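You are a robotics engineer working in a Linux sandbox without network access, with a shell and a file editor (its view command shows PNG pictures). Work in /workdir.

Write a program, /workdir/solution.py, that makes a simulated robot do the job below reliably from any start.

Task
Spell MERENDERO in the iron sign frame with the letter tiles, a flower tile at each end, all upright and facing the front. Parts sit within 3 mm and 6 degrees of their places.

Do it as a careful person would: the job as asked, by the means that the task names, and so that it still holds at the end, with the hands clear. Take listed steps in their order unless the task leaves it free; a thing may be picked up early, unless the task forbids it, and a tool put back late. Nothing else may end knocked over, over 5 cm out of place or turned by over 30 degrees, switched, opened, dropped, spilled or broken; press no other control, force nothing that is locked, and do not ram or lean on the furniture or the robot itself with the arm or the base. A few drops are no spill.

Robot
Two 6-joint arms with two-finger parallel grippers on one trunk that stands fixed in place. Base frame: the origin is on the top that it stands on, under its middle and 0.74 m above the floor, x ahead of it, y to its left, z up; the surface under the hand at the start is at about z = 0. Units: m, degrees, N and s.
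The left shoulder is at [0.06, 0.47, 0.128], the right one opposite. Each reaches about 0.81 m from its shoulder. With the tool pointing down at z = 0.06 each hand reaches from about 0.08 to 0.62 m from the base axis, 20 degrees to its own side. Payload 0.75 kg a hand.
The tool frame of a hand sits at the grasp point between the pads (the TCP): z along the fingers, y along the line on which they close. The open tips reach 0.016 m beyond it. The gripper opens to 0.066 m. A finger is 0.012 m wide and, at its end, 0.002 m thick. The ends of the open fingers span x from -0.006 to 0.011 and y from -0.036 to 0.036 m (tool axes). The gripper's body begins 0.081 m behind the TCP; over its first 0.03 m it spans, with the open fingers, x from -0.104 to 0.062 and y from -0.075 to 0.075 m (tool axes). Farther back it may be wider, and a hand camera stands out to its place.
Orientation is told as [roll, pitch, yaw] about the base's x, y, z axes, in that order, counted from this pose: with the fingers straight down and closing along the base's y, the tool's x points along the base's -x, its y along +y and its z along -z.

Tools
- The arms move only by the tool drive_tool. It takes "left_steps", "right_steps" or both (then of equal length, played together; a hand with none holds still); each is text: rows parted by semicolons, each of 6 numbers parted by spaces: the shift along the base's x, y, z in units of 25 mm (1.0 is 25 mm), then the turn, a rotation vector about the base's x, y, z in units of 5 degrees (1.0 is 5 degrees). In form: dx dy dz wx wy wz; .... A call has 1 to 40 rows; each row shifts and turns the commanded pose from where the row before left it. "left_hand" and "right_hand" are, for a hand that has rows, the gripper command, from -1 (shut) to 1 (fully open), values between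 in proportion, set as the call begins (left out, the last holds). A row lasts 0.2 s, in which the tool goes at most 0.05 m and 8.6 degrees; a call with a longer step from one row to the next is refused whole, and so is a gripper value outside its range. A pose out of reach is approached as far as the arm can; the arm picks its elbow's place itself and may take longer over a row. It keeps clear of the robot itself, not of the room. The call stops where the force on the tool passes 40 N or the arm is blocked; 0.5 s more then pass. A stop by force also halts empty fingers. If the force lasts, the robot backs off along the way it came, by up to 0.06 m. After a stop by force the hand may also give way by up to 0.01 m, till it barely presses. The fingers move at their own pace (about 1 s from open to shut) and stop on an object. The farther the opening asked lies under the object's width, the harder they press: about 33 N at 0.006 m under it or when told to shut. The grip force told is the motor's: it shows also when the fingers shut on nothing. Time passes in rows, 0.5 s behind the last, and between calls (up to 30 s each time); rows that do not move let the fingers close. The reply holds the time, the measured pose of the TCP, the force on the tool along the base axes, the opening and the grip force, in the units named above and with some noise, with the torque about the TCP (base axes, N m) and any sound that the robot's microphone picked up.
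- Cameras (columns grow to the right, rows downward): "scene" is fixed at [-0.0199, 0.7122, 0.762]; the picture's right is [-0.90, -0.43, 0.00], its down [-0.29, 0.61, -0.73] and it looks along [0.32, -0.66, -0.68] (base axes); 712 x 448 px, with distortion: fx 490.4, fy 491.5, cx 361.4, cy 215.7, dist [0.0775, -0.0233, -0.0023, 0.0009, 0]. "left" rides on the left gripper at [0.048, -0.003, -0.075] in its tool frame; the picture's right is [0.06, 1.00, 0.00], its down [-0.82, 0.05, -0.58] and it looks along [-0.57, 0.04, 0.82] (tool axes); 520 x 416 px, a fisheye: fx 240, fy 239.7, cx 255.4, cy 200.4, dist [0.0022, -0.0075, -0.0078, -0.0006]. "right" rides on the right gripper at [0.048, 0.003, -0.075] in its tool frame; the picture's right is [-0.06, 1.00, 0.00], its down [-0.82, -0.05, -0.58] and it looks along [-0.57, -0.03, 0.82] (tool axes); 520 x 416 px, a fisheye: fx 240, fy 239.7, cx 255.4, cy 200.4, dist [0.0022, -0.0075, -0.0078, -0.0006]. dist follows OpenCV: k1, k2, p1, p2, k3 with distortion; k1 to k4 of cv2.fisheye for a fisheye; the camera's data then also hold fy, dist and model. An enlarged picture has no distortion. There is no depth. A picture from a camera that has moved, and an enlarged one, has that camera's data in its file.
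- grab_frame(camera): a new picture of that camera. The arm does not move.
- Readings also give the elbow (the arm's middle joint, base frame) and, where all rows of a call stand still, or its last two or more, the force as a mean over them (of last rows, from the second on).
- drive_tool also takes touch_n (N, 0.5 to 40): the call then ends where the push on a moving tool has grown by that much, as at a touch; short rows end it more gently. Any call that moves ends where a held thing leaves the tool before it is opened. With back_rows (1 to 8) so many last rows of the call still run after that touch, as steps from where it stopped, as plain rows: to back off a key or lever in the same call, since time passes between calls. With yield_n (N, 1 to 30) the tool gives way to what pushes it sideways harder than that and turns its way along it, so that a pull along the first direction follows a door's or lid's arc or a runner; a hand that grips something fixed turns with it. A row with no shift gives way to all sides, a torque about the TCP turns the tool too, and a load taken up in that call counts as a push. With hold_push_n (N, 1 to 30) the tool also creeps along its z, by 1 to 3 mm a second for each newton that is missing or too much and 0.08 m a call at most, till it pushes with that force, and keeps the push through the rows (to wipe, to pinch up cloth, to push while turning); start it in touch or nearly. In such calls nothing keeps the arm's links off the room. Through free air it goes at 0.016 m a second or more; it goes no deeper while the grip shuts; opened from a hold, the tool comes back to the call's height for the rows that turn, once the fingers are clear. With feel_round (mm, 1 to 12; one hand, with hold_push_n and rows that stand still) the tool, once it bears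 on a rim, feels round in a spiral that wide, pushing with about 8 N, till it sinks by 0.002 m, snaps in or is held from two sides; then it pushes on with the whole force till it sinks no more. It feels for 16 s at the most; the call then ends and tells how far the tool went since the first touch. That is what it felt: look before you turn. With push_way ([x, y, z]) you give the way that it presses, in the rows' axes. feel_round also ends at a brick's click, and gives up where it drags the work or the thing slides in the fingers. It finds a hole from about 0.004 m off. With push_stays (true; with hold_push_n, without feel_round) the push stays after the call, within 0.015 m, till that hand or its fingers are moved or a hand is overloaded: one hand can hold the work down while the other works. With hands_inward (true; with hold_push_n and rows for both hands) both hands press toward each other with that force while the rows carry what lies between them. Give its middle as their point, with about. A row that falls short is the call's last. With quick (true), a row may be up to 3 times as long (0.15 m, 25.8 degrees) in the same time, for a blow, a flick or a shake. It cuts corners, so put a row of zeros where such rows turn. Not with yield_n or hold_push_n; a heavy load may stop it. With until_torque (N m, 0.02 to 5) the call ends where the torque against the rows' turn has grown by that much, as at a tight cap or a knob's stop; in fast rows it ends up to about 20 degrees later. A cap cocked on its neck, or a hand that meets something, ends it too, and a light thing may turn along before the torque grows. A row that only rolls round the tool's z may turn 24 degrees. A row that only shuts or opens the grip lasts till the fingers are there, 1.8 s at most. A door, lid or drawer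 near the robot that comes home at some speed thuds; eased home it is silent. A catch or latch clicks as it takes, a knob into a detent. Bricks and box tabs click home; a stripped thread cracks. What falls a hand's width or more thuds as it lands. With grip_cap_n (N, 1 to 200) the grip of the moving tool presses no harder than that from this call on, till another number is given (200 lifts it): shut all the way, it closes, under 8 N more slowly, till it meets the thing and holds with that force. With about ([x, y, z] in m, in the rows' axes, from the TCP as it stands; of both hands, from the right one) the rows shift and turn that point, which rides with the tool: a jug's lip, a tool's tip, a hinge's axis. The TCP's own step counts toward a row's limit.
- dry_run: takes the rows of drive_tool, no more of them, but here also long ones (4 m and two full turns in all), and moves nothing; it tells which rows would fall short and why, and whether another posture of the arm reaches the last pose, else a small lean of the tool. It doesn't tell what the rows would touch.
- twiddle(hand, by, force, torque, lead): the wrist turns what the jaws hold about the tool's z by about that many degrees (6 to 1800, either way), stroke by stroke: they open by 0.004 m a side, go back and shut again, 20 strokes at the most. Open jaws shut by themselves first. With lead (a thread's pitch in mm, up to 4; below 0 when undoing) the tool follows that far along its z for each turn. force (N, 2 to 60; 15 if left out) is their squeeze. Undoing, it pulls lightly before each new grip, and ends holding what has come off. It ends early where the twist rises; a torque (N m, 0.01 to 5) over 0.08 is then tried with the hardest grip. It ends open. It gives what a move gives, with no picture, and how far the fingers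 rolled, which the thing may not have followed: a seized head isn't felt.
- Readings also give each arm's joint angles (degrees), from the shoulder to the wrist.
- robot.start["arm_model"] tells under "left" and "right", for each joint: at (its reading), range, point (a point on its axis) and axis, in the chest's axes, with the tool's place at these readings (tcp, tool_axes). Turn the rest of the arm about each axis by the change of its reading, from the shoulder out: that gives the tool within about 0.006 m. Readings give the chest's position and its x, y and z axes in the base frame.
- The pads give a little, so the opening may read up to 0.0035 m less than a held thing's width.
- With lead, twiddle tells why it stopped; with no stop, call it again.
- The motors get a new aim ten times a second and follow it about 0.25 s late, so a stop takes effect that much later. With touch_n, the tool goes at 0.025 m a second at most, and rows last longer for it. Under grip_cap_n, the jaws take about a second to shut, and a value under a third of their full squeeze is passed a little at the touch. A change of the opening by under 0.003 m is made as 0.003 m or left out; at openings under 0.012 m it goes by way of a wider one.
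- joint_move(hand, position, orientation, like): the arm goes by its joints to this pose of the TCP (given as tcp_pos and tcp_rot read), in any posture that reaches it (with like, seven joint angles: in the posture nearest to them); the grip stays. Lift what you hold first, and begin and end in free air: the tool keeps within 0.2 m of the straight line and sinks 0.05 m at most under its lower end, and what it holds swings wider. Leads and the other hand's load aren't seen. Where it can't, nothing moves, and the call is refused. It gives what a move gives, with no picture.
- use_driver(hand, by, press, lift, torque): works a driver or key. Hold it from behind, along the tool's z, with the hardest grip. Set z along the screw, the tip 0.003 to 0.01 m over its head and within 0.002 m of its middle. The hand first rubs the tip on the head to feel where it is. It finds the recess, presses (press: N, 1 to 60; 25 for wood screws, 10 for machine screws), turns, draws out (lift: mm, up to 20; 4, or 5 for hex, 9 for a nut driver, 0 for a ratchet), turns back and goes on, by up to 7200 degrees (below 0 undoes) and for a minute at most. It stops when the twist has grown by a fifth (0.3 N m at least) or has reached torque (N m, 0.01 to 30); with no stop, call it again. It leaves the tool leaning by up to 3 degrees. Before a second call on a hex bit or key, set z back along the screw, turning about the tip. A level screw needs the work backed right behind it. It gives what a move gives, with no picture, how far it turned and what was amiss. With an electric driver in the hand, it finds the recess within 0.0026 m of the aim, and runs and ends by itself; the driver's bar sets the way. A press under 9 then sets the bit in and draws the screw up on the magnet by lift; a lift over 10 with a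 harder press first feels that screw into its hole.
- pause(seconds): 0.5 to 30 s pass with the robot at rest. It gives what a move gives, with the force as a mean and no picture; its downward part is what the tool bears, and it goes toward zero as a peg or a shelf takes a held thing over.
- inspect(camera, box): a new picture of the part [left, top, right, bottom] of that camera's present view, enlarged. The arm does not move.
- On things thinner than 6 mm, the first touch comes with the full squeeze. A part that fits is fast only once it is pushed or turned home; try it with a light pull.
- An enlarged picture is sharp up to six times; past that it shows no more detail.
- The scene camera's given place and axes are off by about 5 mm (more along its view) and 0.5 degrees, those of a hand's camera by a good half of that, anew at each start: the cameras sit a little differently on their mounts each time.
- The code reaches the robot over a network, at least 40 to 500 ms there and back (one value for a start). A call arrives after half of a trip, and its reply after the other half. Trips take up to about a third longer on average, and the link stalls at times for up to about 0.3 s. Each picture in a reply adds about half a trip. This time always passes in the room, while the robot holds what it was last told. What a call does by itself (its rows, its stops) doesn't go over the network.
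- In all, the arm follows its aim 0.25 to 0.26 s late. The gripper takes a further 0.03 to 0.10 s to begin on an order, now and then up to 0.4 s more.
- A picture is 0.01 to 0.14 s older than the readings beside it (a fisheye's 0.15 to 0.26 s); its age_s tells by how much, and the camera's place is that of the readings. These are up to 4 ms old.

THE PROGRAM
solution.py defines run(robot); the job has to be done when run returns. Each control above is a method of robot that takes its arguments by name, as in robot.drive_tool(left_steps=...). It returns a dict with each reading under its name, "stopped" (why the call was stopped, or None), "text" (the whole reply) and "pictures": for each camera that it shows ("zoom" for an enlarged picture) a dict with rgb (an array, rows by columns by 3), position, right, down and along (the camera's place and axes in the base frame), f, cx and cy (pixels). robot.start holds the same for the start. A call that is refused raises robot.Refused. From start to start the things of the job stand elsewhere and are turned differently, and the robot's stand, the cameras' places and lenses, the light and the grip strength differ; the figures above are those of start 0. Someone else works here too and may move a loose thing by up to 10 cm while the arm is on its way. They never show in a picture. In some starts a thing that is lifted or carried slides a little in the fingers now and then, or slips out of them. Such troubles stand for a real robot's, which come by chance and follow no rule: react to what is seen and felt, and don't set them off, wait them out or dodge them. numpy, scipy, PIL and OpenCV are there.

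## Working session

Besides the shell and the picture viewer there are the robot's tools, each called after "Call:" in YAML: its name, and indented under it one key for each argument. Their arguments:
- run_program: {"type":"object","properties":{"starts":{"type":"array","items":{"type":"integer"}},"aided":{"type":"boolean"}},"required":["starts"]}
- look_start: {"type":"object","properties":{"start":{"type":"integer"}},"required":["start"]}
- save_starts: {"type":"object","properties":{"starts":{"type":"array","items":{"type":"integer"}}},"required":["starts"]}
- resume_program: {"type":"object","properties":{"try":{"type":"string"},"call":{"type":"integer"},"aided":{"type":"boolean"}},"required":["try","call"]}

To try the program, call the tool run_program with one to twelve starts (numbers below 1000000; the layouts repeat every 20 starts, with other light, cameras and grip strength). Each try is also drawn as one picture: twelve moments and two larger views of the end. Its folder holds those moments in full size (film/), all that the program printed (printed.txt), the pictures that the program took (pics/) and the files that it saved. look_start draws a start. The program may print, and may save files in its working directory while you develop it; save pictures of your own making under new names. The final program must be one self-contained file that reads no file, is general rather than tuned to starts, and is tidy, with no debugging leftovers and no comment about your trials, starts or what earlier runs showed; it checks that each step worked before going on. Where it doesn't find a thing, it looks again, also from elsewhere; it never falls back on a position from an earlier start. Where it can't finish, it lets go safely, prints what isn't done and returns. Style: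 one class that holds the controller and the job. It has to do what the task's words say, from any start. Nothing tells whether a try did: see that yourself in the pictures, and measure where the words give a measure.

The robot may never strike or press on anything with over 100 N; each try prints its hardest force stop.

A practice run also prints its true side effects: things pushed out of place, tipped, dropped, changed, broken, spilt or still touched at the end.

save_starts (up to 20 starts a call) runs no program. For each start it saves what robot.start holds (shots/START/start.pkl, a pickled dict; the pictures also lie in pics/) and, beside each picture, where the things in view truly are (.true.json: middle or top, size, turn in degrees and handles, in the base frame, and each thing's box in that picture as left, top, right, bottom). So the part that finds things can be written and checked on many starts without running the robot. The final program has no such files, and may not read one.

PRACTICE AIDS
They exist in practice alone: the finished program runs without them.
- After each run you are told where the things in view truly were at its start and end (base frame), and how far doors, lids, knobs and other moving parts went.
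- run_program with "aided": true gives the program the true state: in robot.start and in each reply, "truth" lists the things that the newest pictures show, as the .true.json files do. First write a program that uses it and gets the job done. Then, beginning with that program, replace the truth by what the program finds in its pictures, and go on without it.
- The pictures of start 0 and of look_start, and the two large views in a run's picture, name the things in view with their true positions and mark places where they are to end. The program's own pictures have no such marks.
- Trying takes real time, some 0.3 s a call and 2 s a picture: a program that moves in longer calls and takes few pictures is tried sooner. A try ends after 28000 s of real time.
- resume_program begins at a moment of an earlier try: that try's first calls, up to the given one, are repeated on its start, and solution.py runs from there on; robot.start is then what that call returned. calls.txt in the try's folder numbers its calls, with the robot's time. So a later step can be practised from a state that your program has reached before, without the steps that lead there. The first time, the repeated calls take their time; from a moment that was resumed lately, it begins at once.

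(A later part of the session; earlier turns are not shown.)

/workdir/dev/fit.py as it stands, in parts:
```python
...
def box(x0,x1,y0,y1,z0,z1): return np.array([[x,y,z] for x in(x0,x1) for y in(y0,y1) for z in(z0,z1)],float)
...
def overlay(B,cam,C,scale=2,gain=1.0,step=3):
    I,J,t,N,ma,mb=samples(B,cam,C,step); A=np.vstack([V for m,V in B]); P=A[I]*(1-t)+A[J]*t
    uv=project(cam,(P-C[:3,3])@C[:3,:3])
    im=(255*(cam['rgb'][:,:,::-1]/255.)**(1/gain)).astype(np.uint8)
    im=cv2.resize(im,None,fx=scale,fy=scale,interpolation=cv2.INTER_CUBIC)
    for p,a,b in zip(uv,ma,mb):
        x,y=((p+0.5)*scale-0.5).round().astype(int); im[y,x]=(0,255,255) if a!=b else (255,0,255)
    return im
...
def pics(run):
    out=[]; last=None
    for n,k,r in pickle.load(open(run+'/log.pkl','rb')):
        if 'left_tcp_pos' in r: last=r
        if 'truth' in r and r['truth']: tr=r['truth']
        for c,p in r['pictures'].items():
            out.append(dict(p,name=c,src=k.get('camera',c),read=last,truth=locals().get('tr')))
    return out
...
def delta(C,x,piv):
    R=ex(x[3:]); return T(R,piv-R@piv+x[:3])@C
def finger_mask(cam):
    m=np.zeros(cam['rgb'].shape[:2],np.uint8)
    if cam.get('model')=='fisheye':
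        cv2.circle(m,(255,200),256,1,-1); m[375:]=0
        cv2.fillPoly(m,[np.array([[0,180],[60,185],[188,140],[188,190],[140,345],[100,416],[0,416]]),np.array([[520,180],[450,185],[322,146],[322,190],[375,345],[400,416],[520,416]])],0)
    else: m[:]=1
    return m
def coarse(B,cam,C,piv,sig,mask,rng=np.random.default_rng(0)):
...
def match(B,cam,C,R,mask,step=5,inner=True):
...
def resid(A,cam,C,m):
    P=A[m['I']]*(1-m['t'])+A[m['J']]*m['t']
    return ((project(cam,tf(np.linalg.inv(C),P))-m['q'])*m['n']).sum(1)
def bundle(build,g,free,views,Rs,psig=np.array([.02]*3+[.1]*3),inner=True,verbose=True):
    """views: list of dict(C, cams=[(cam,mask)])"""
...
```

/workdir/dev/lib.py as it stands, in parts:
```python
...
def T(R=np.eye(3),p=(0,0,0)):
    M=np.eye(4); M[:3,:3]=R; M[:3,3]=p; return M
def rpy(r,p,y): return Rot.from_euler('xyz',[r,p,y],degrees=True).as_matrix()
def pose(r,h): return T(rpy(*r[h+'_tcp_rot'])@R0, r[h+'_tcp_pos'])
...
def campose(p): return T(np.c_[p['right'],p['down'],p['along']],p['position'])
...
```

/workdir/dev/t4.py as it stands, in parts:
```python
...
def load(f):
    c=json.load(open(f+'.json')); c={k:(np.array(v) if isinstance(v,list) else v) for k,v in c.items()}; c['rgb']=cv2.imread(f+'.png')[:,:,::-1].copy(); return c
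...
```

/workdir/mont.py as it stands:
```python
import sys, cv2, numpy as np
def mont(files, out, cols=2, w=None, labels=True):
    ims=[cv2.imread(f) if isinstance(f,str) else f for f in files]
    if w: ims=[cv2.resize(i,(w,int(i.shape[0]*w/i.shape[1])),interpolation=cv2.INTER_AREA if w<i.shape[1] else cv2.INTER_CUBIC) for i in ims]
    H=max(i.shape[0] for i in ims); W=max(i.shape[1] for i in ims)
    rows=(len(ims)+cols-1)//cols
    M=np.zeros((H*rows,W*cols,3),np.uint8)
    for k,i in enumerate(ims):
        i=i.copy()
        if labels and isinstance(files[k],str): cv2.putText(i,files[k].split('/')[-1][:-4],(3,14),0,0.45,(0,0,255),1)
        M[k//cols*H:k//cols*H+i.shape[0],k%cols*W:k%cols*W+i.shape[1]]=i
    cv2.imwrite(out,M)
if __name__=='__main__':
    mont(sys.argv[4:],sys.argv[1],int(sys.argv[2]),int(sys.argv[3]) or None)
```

View /workdir/pics/a.png

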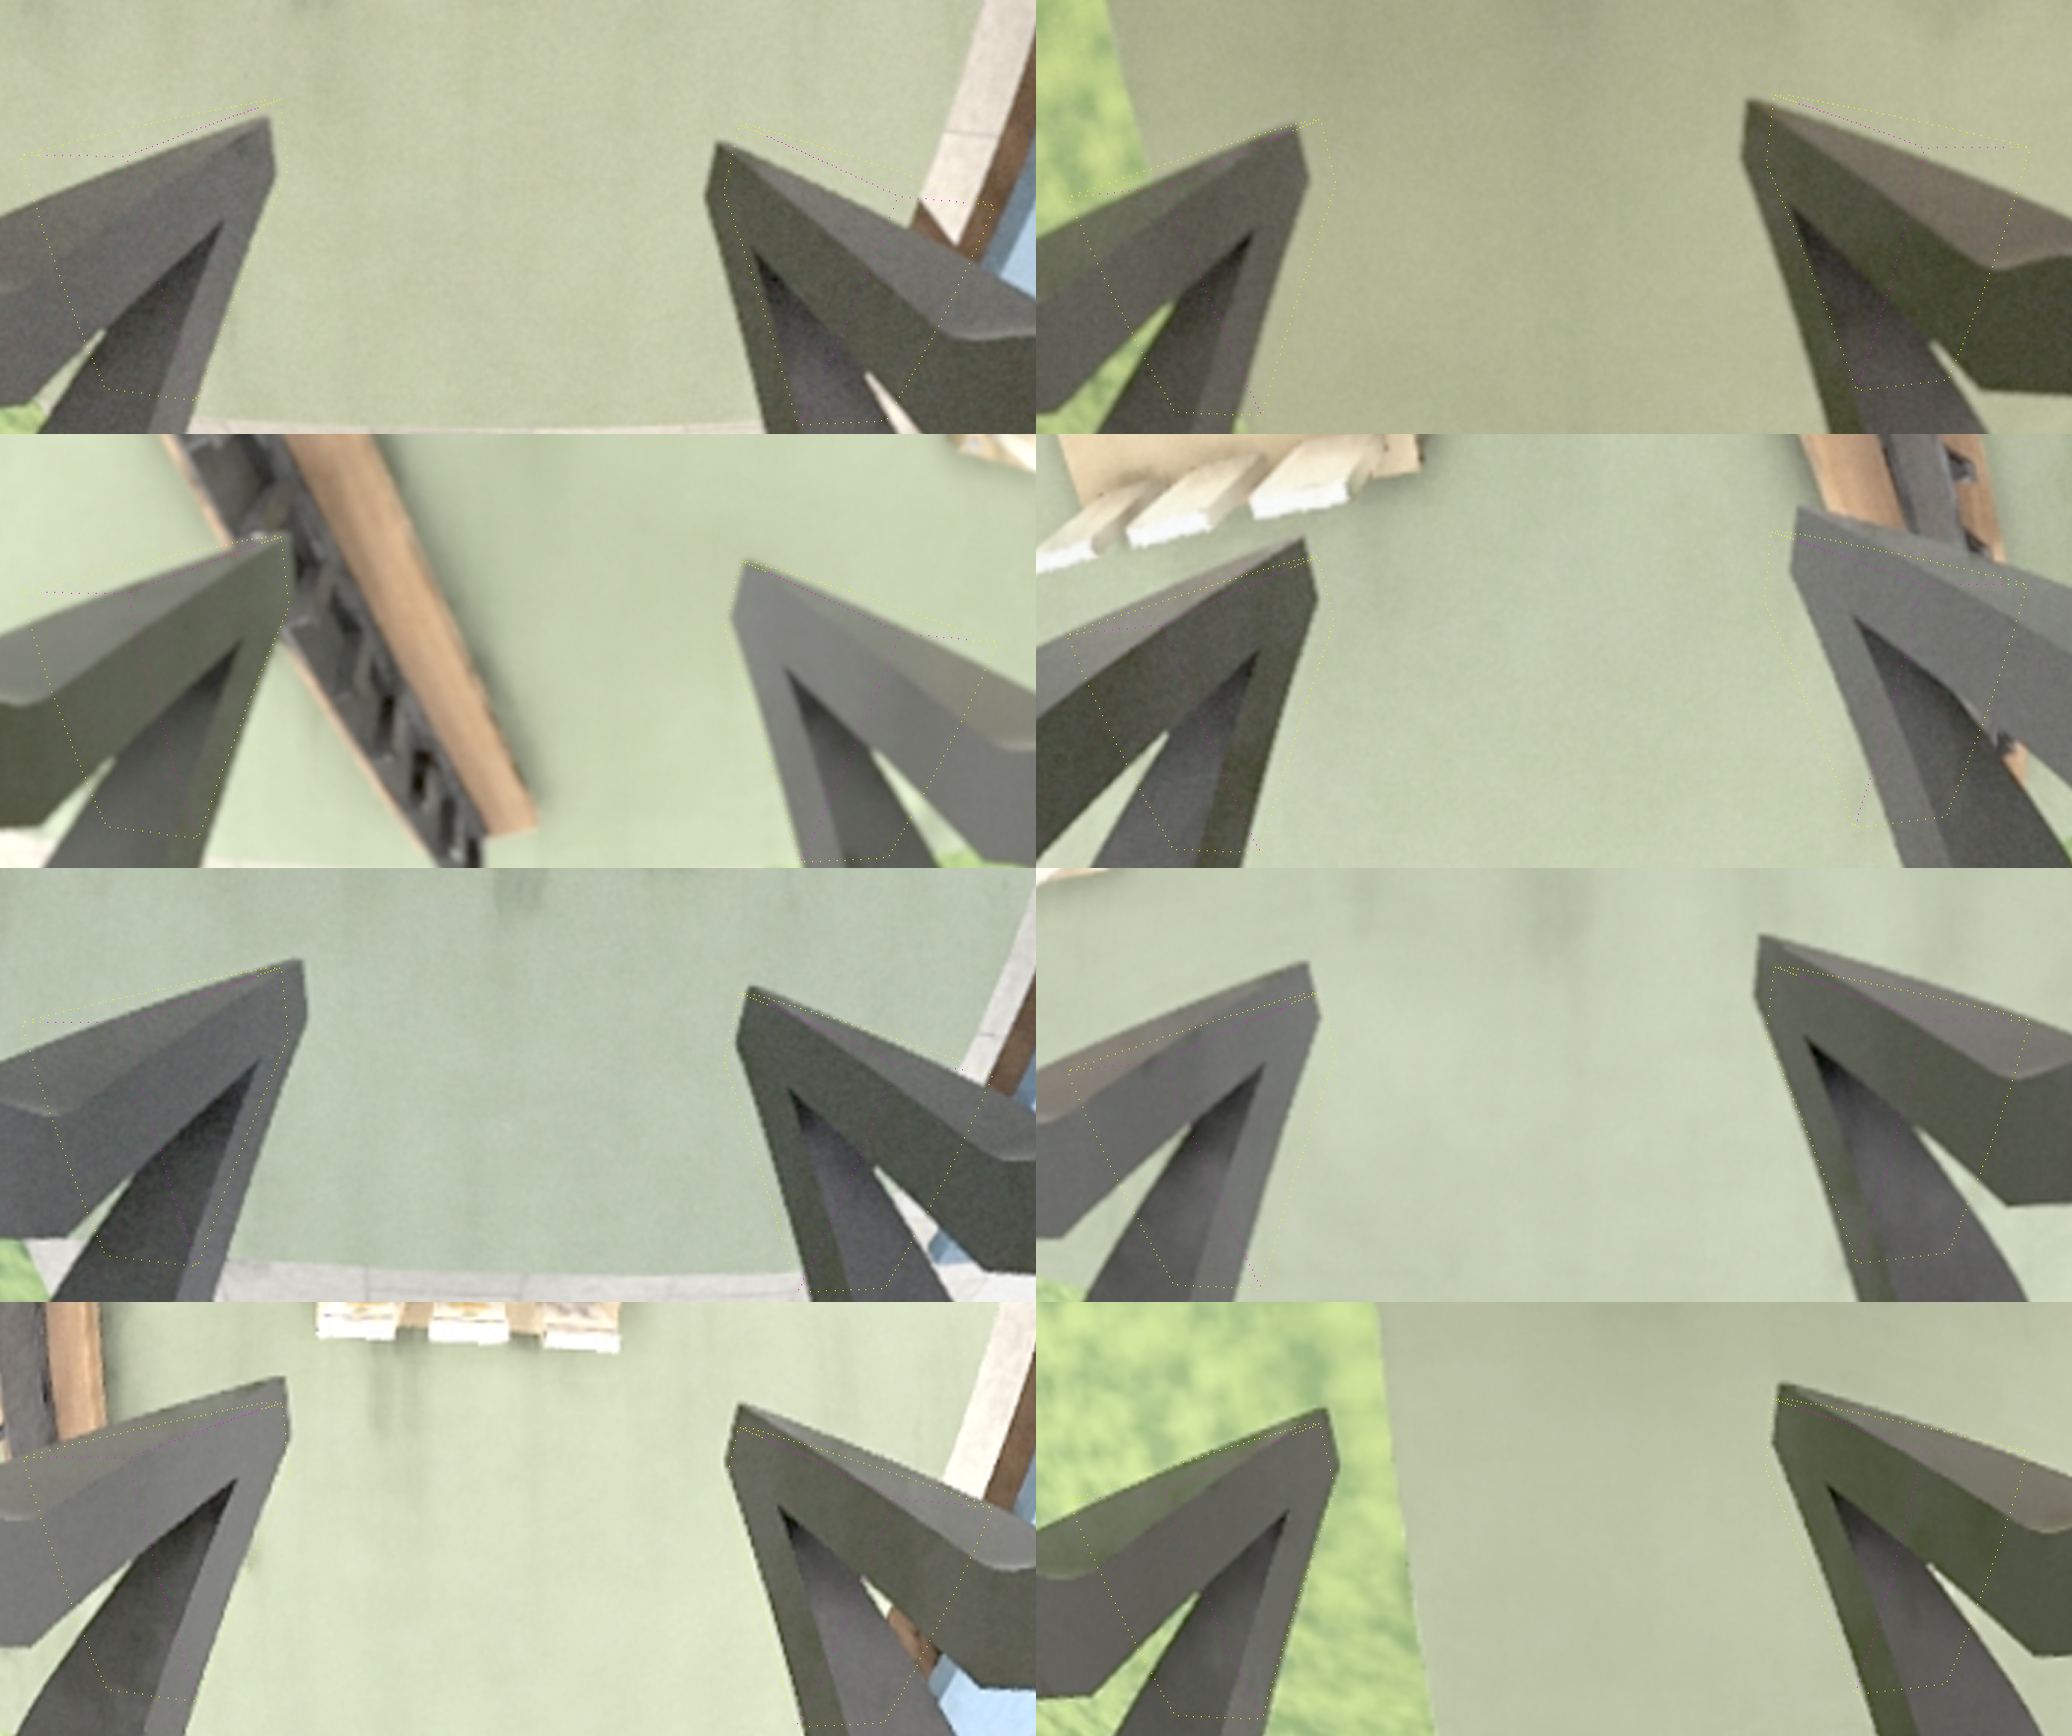

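```bash
cd /workdir/dev; cat > ffit.py <<'E'
from fit import *
import sys; sys.path.insert(0,'/workdir')
from mont import mont
def fing(g,w):
    B=[]
    for s in(1,-1):
        V=np.array([[g['x0'],g['i0'],g['z0']],[g['x1'],g['i0'],g['z1']],[g['x0'],g['t'],g['z0']],[g['x1'],g['t'],g['z1']],
           [g['xa'],g['im'],-.02],[g['xb'],g['im'],-.02],[g['xa'],g['om'],-.02],[g['xb'],g['om'],-.02]])
        V[:,1]=(V[:,1]+w/2)*s; B.append(('iron',V))
    return B
g=dict(x0=-.005,x1=.0065,i0=0,t=.002,z0=.016,z1=.016,xa=-.017,xb=.015,im=.0045,om=.018)
V=[]
for n in range(20):
    st=pickle.load(open(f'../shots/{n}/start.pkl','rb'))
    for h in('left','right'):
        p=st['pictures'][h]; C=np.linalg.inv(pose(st,h))@campose(p); V.append(dict(C0=C,x=np.zeros(6),pics=[(p,st[h+'_gripper_width'])]))
L=pics('../runs/006_start10')
for h in('left','right'):
    ps=[p for p in L if p['name']==h][-5:-1]; print([p['read'][h+'_gripper_width'] for p in ps])
    V.append(dict(C0=np.linalg.inv(pose(ps[0]['read'],h))@campose(ps[0]),x=np.zeros(6),pics=[(p,p['read'][h+'_gripper_width']) for p in ps]))
free=['x0','x1','i0','t','xa','xb','im','om']; g0=dict(g); nf=len(free); sig=np.array([.002]*3+[.005]*3)
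def AA(g,w): return np.vstack([v for m,v in fing(g,w)])
def CC(v,x=0): return delta(v['C0'],v['x']+x,v['C0'][:3,3])
for k,R in enumerate((12,10,8,5,4,3,2,2,1.5)):
    ms=[]
    for v in V:
        mm=[]
        for p,w in v['pics']:
            m=match(fing(g,w),p,CC(v),R,np.ones((416,520)),step=3,inner=False); ok=((m['I']%8<4)|(m['J']%8<4))
            mm.append({a:b[ok] for a,b in m.items()})
        ms.append(mm)
    for it in range(3):
        H=np.zeros((nf+6*len(V),)*2); b=np.zeros(len(H)); s0=.002 if k>2 else 1e-5; H[:nf,:nf]+=np.eye(nf)/s0**2; b[:nf]=[(g[a]-g0[a])/s0**2*(k>2) for a in free]; rs=[]
        for i,(v,mm) in enumerate(zip(V,ms)):
            ix=np.r_[np.arange(nf),nf+6*i+np.arange(6)]; H[ix[nf:],ix[nf:]]+=1/sig**2; b[ix[nf:]]+=v['x']/sig**2
            for (p,w),m in zip(v['pics'],mm):
                r=resid(AA(g,w),p,CC(v),m); rs.append(np.median(np.abs(r)))
                J=np.array([(resid(AA(dict(g,**{a:g[a]+1e-5}),w),p,CC(v),m)-r)/1e-5 for a in free]+[(resid(AA(g,w),p,CC(v,np.eye(6)[j]*1e-5),m)-r)/1e-5 for j in range(6)]).T
                s=max(.3,R/3); ww=0.2/(1+(r/s)**2)**2/s**2; H[np.ix_(ix,ix)]+=J.T@(J*ww[:,None]); b[ix]+=J.T@(ww*r)
        x=-np.linalg.solve(H,b)
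        for a,d in zip(free,x): g[a]+=d
        for i,v in enumerate(V): v['x']+=x[nf+6*i:nf+6*i+6]
    print(R,{a:round(g[a]*1e3,2) for a in free},np.round(np.median(rs),2),np.round(max(rs),2))
X=np.array([v['x'] for v in V])*([1e3]*3+[57.3]*3); print(X.mean(0).round(2),X.std(0).round(2)); print(np.round(rs[-8:],2))
ims=[overlay(fing(g,w),p,CC(v),3,1.8)[360:800,250:1300] for v in V[:2]+V[-1:] for p,w in v['pics']]
mont(ims,'../pics/a.png',2)
E
python3 ffit.py
```

```text
[0.0658, 0.0328, 0.0167, 0.0077]
[0.066, 0.033, 0.0169, 0.0079]
12 {'x0': np.float64(-5.0), 'x1': np.float64(6.5), 'i0': np.float64(0.01), 't': np.float64(2.0), 'xa': np.float64(-17.0), 'xb': np.float64(15.0), 'im': np.float64(4.5), 'om': np.float64(18.0)} 1.09 8.21
10 {'x0': np.float64(-4.99), 'x1': np.float64(6.51), 'i0': np.float64(0.01), 't': np.float64(2.0), 'xa': np.float64(-17.0), 'xb': np.float64(14.99), 'im': np.float64(4.5), 'om': np.float64(18.0)} 0.92 7.54
8 {'x0': np.float64(-4.99), 'x1': np.float64(6.53), 'i0': np.float64(0.02), 't': np.float64(2.0), 'xa': np.float64(-17.0), 'xb': np.float64(14.97), 'im': np.float64(4.5), 'om': np.float64(17.99)} 0.87 4.03
5 {'x0': np.float64(-2.01), 'x1': np.float64(8.56), 'i0': np.float64(-0.0), 't': np.float64(0.46), 'xa': np.float64(-15.1), 'xb': np.float64(15.35), 'im': np.float64(3.69), 'om': np.float64(17.78)} 0.17 1.9
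4 {'x0': np.float64(-1.78), 'x1': np.float64(8.79), 'i0': np.float64(-0.03), 't': np.float64(-0.38), 'xa': np.float64(-15.02), 'xb': np.float64(15.32), 'im': np.float64(3.69), 'om': np.float64(17.71)} 0.14 1.45
3 {'x0': np.float64(-1.74), 'x1': np.float64(8.7), 'i0': np.float64(-0.15), 't': np.float64(-0.04), 'xa': np.float64(-14.98), 'xb': np.float64(15.21), 'im': np.float64(3.68), 'om': np.float64(18.0)} 0.12 0.84
2 {'x0': np.float64(-1.77), 'x1': np.float64(8.65), 'i0': np.float64(-0.02), 't': np.float64(-0.02), 'xa': np.float64(-14.85), 'xb': np.float64(15.13), 'im': np.float64(3.63), 'om': np.float64(18.16)} 0.09 0.21
2 {'x0': np.float64(-1.78), 'x1': np.float64(8.62), 'i0': np.float64(0.0), 't': np.float64(-0.0), 'xa': np.float64(-14.81), 'xb': np.float64(15.13), 'im': np.float64(3.61), 'om': np.float64(18.13)} 0.08 0.22
1.5 {'x0': np.float64(-1.79), 'x1': np.float64(8.61), 'i0': np.float64(0.0), 't': np.float64(0.01), 'xa': np.float64(-14.79), 'xb': np.float64(15.1), 'im': np.float64(3.61), 'om': np.float64(18.18)} 0.07 0.13
[-0.18  0.22 -0.44 -0.04 -0.01  0.02] [1.94 1.76 1.93 0.1  0.08 0.17]
[0.07 0.11 0.11 0.11 0.06 0.08 0.09 0.09]
```

View /workdir/pics/a.png

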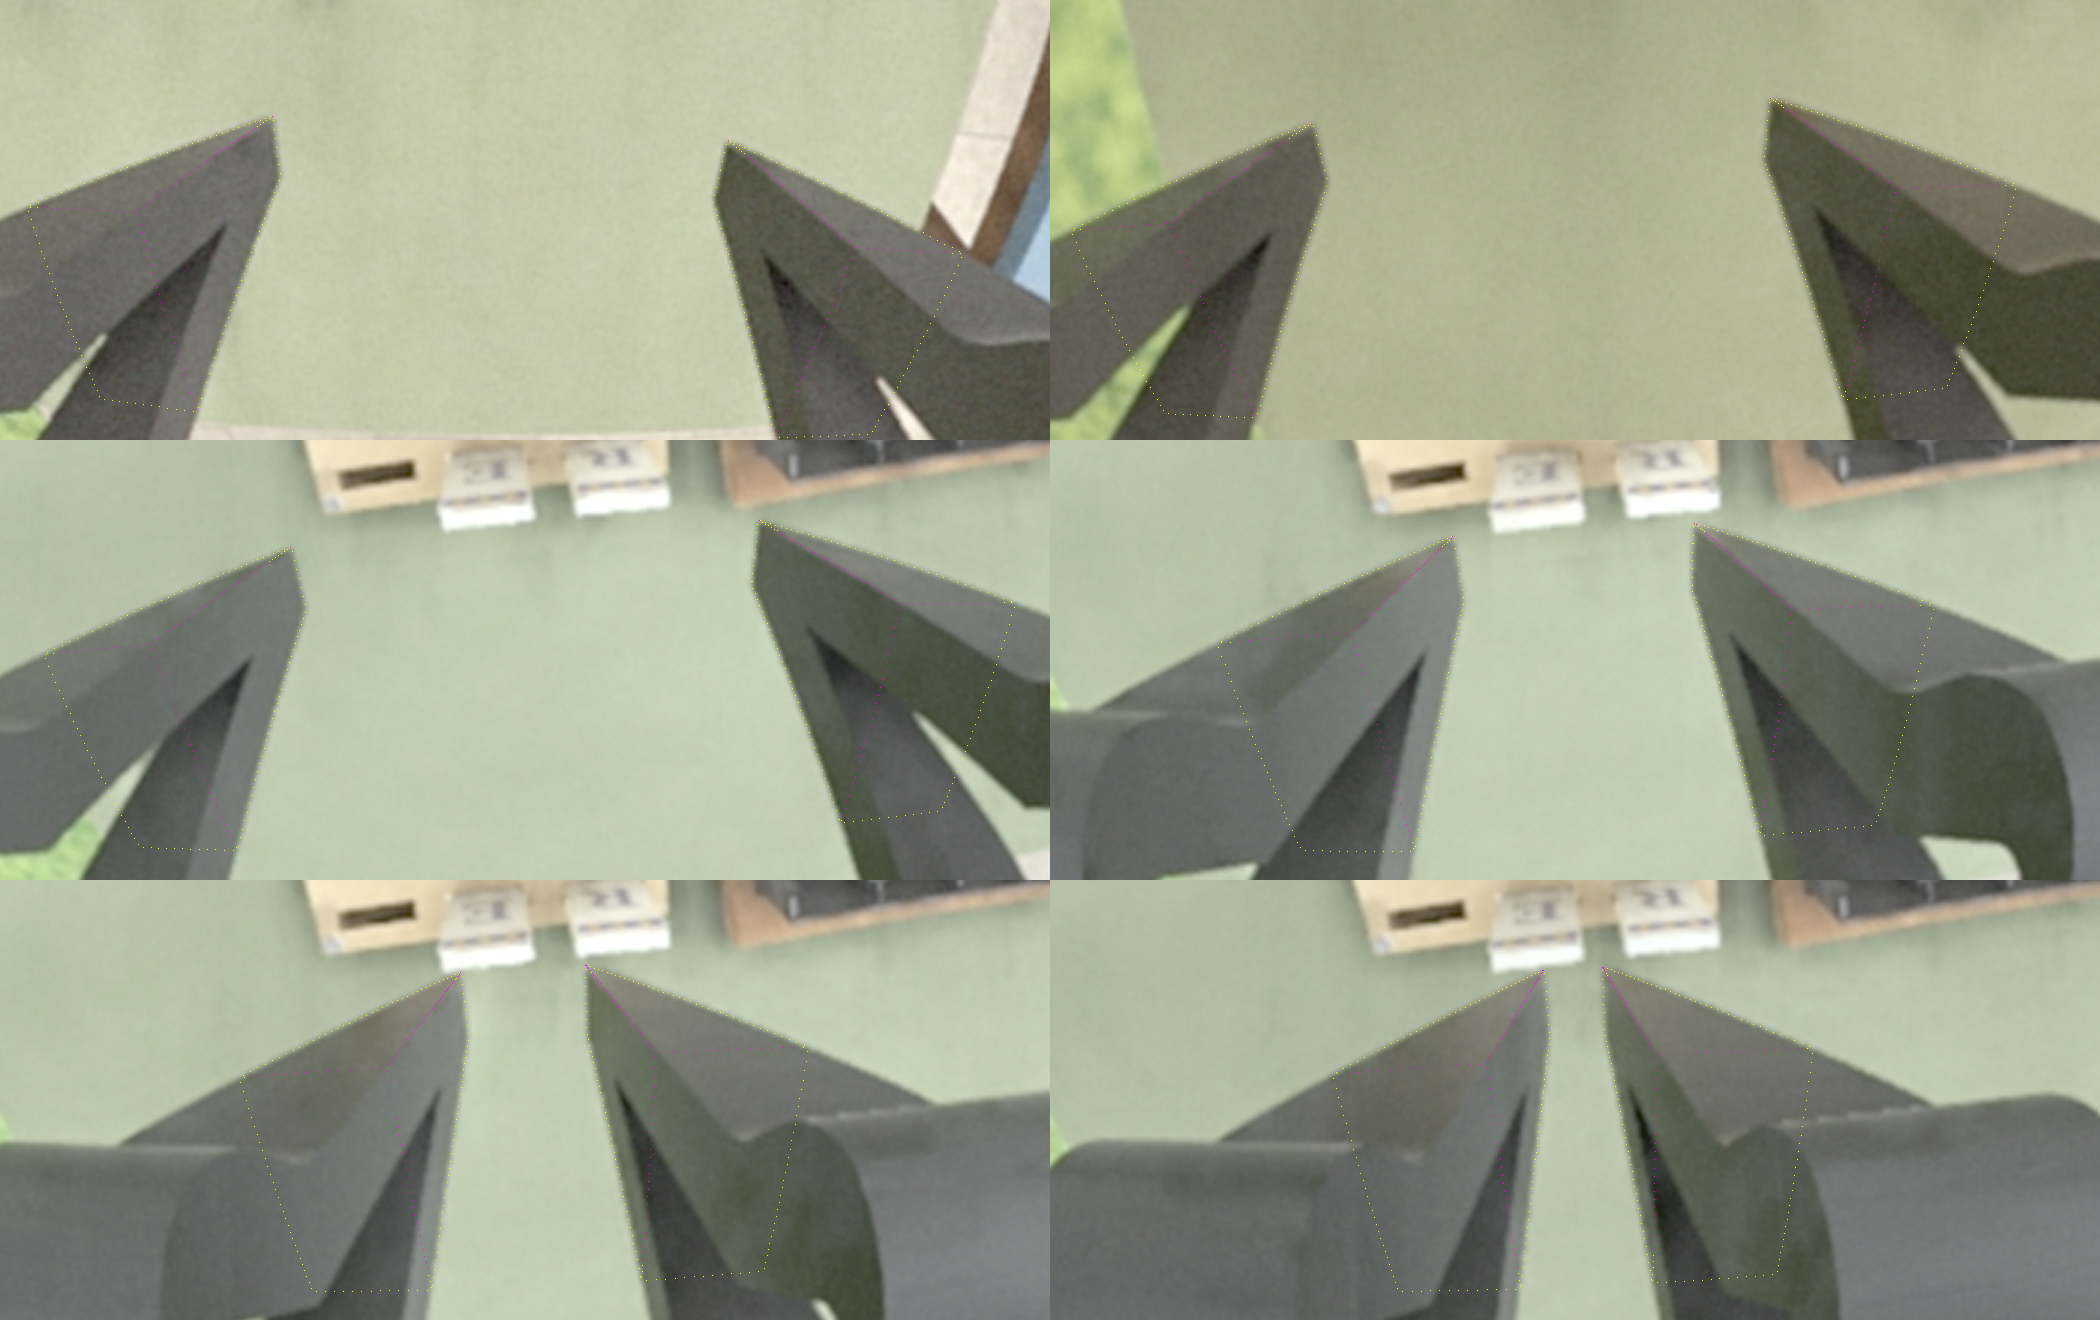

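```bash
cd /workdir/dev; cat > rfit.py <<'E'
from fit import *
import sys; sys.path.insert(0,'/workdir')
from mont import mont
def rack(g):
    B=[('rack',box(g['x0'],g['x1'],g['y0'],g['y1'],0,g['h']))]
    for y in(-.05,.05):
        for x in(-.052,0,.052): B.append(('tile',box(x-g['tw'],x+g['tw'],y-g['tt'],y+g['tt'],.004,g['tz'])))
    return B
g=dict(x0=-.08,x1=.08,y0=-.063,y1=.063,h=.018,tw=.0175,tt=.004,tz=.079)
L=pics('../runs/004_start7'); tr=L[0]['truth']
c=np.mean([t['centre'] for t in tr if 'tile' in t['name'] and t['centre'][1]>0],0); print(c,set(t['name'] for t in tr)); M=T(rpy(0,0,-90),[c[0],c[1],0])
V=[]
for p in [p for p in L if p['name']=='left'][:10]:
    C=np.linalg.inv(M)@campose(p); mk=finger_mask(p)
    try: C,s=coarse(rack(g),p,C,C[:3,3],np.array([.005]*3+[.03]*3),mk)
    except Exception as e: continue
    print(round(s,2))
    if s>.5: V.append(dict(C=C,cams=[(p,mk)]))
bundle(rack,g,[],V,[5,3]); bundle(rack,g,['x0','x1','y0','y1','h'],V,[5,4,3,2,2]);bundle(rack,g,['x0','x1','y0','y1','h','tw','tt'],V,[2,2]); print([v['rms'] for v in V])
ims=[overlay(rack(g),v['cams'][0][0],v['C'],3,1)[0:800,250:1300] for v in V[:6]]
mont(ims,'../pics/a.png',2)
E
python3 rfit.py
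```

```text
[0.31  0.275 0.042] {'letter tile', 'flower tile', 'iron sign frame'}
0.74
0.81
0.79
0.84
0.8
0.76
0.76
0.76
0.76
0.69
5 {'x0': np.float64(-81.15), 'x1': np.float64(80.83), 'y0': np.float64(-65.31), 'y1': np.float64(64.81), 'h': np.float64(17.75)}
4 {'x0': np.float64(-81.61), 'x1': np.float64(81.46), 'y0': np.float64(-66.09), 'y1': np.float64(66.11), 'h': np.float64(16.9)}
3 {'x0': np.float64(-81.71), 'x1': np.float64(81.57), 'y0': np.float64(-66.19), 'y1': np.float64(66.31), 'h': np.float64(16.7)}
2 {'x0': np.float64(-81.73), 'x1': np.float64(81.59), 'y0': np.float64(-66.21), 'y1': np.float64(66.31), 'h': np.float64(16.69)}
2 {'x0': np.float64(-81.73), 'x1': np.float64(81.63), 'y0': np.float64(-66.21), 'y1': np.float64(66.31), 'h': np.float64(16.69)}
2 {'x0': np.float64(-81.75), 'x1': np.float64(81.63), 'y0': np.float64(-66.25), 'y1': np.float64(66.3), 'h': np.float64(16.67), 'tw': np.float64(17.52), 'tt': np.float64(4.01)}
2 {'x0': np.float64(-81.75), 'x1': np.float64(81.64), 'y0': np.float64(-66.22), 'y1': np.float64(66.32), 'h': np.float64(16.7), 'tw': np.float64(17.53), 'tt': np.float64(4.01)}
[[(174, 0.19)], [(185, 0.14)], [(226, 0.15)], [(175, 0.26)], [(227, 0.14)], [(237, 0.18)], [(263, 0.12)], [(260, 0.13)], [(260, 0.15)], [(109, 0.14)]]
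```

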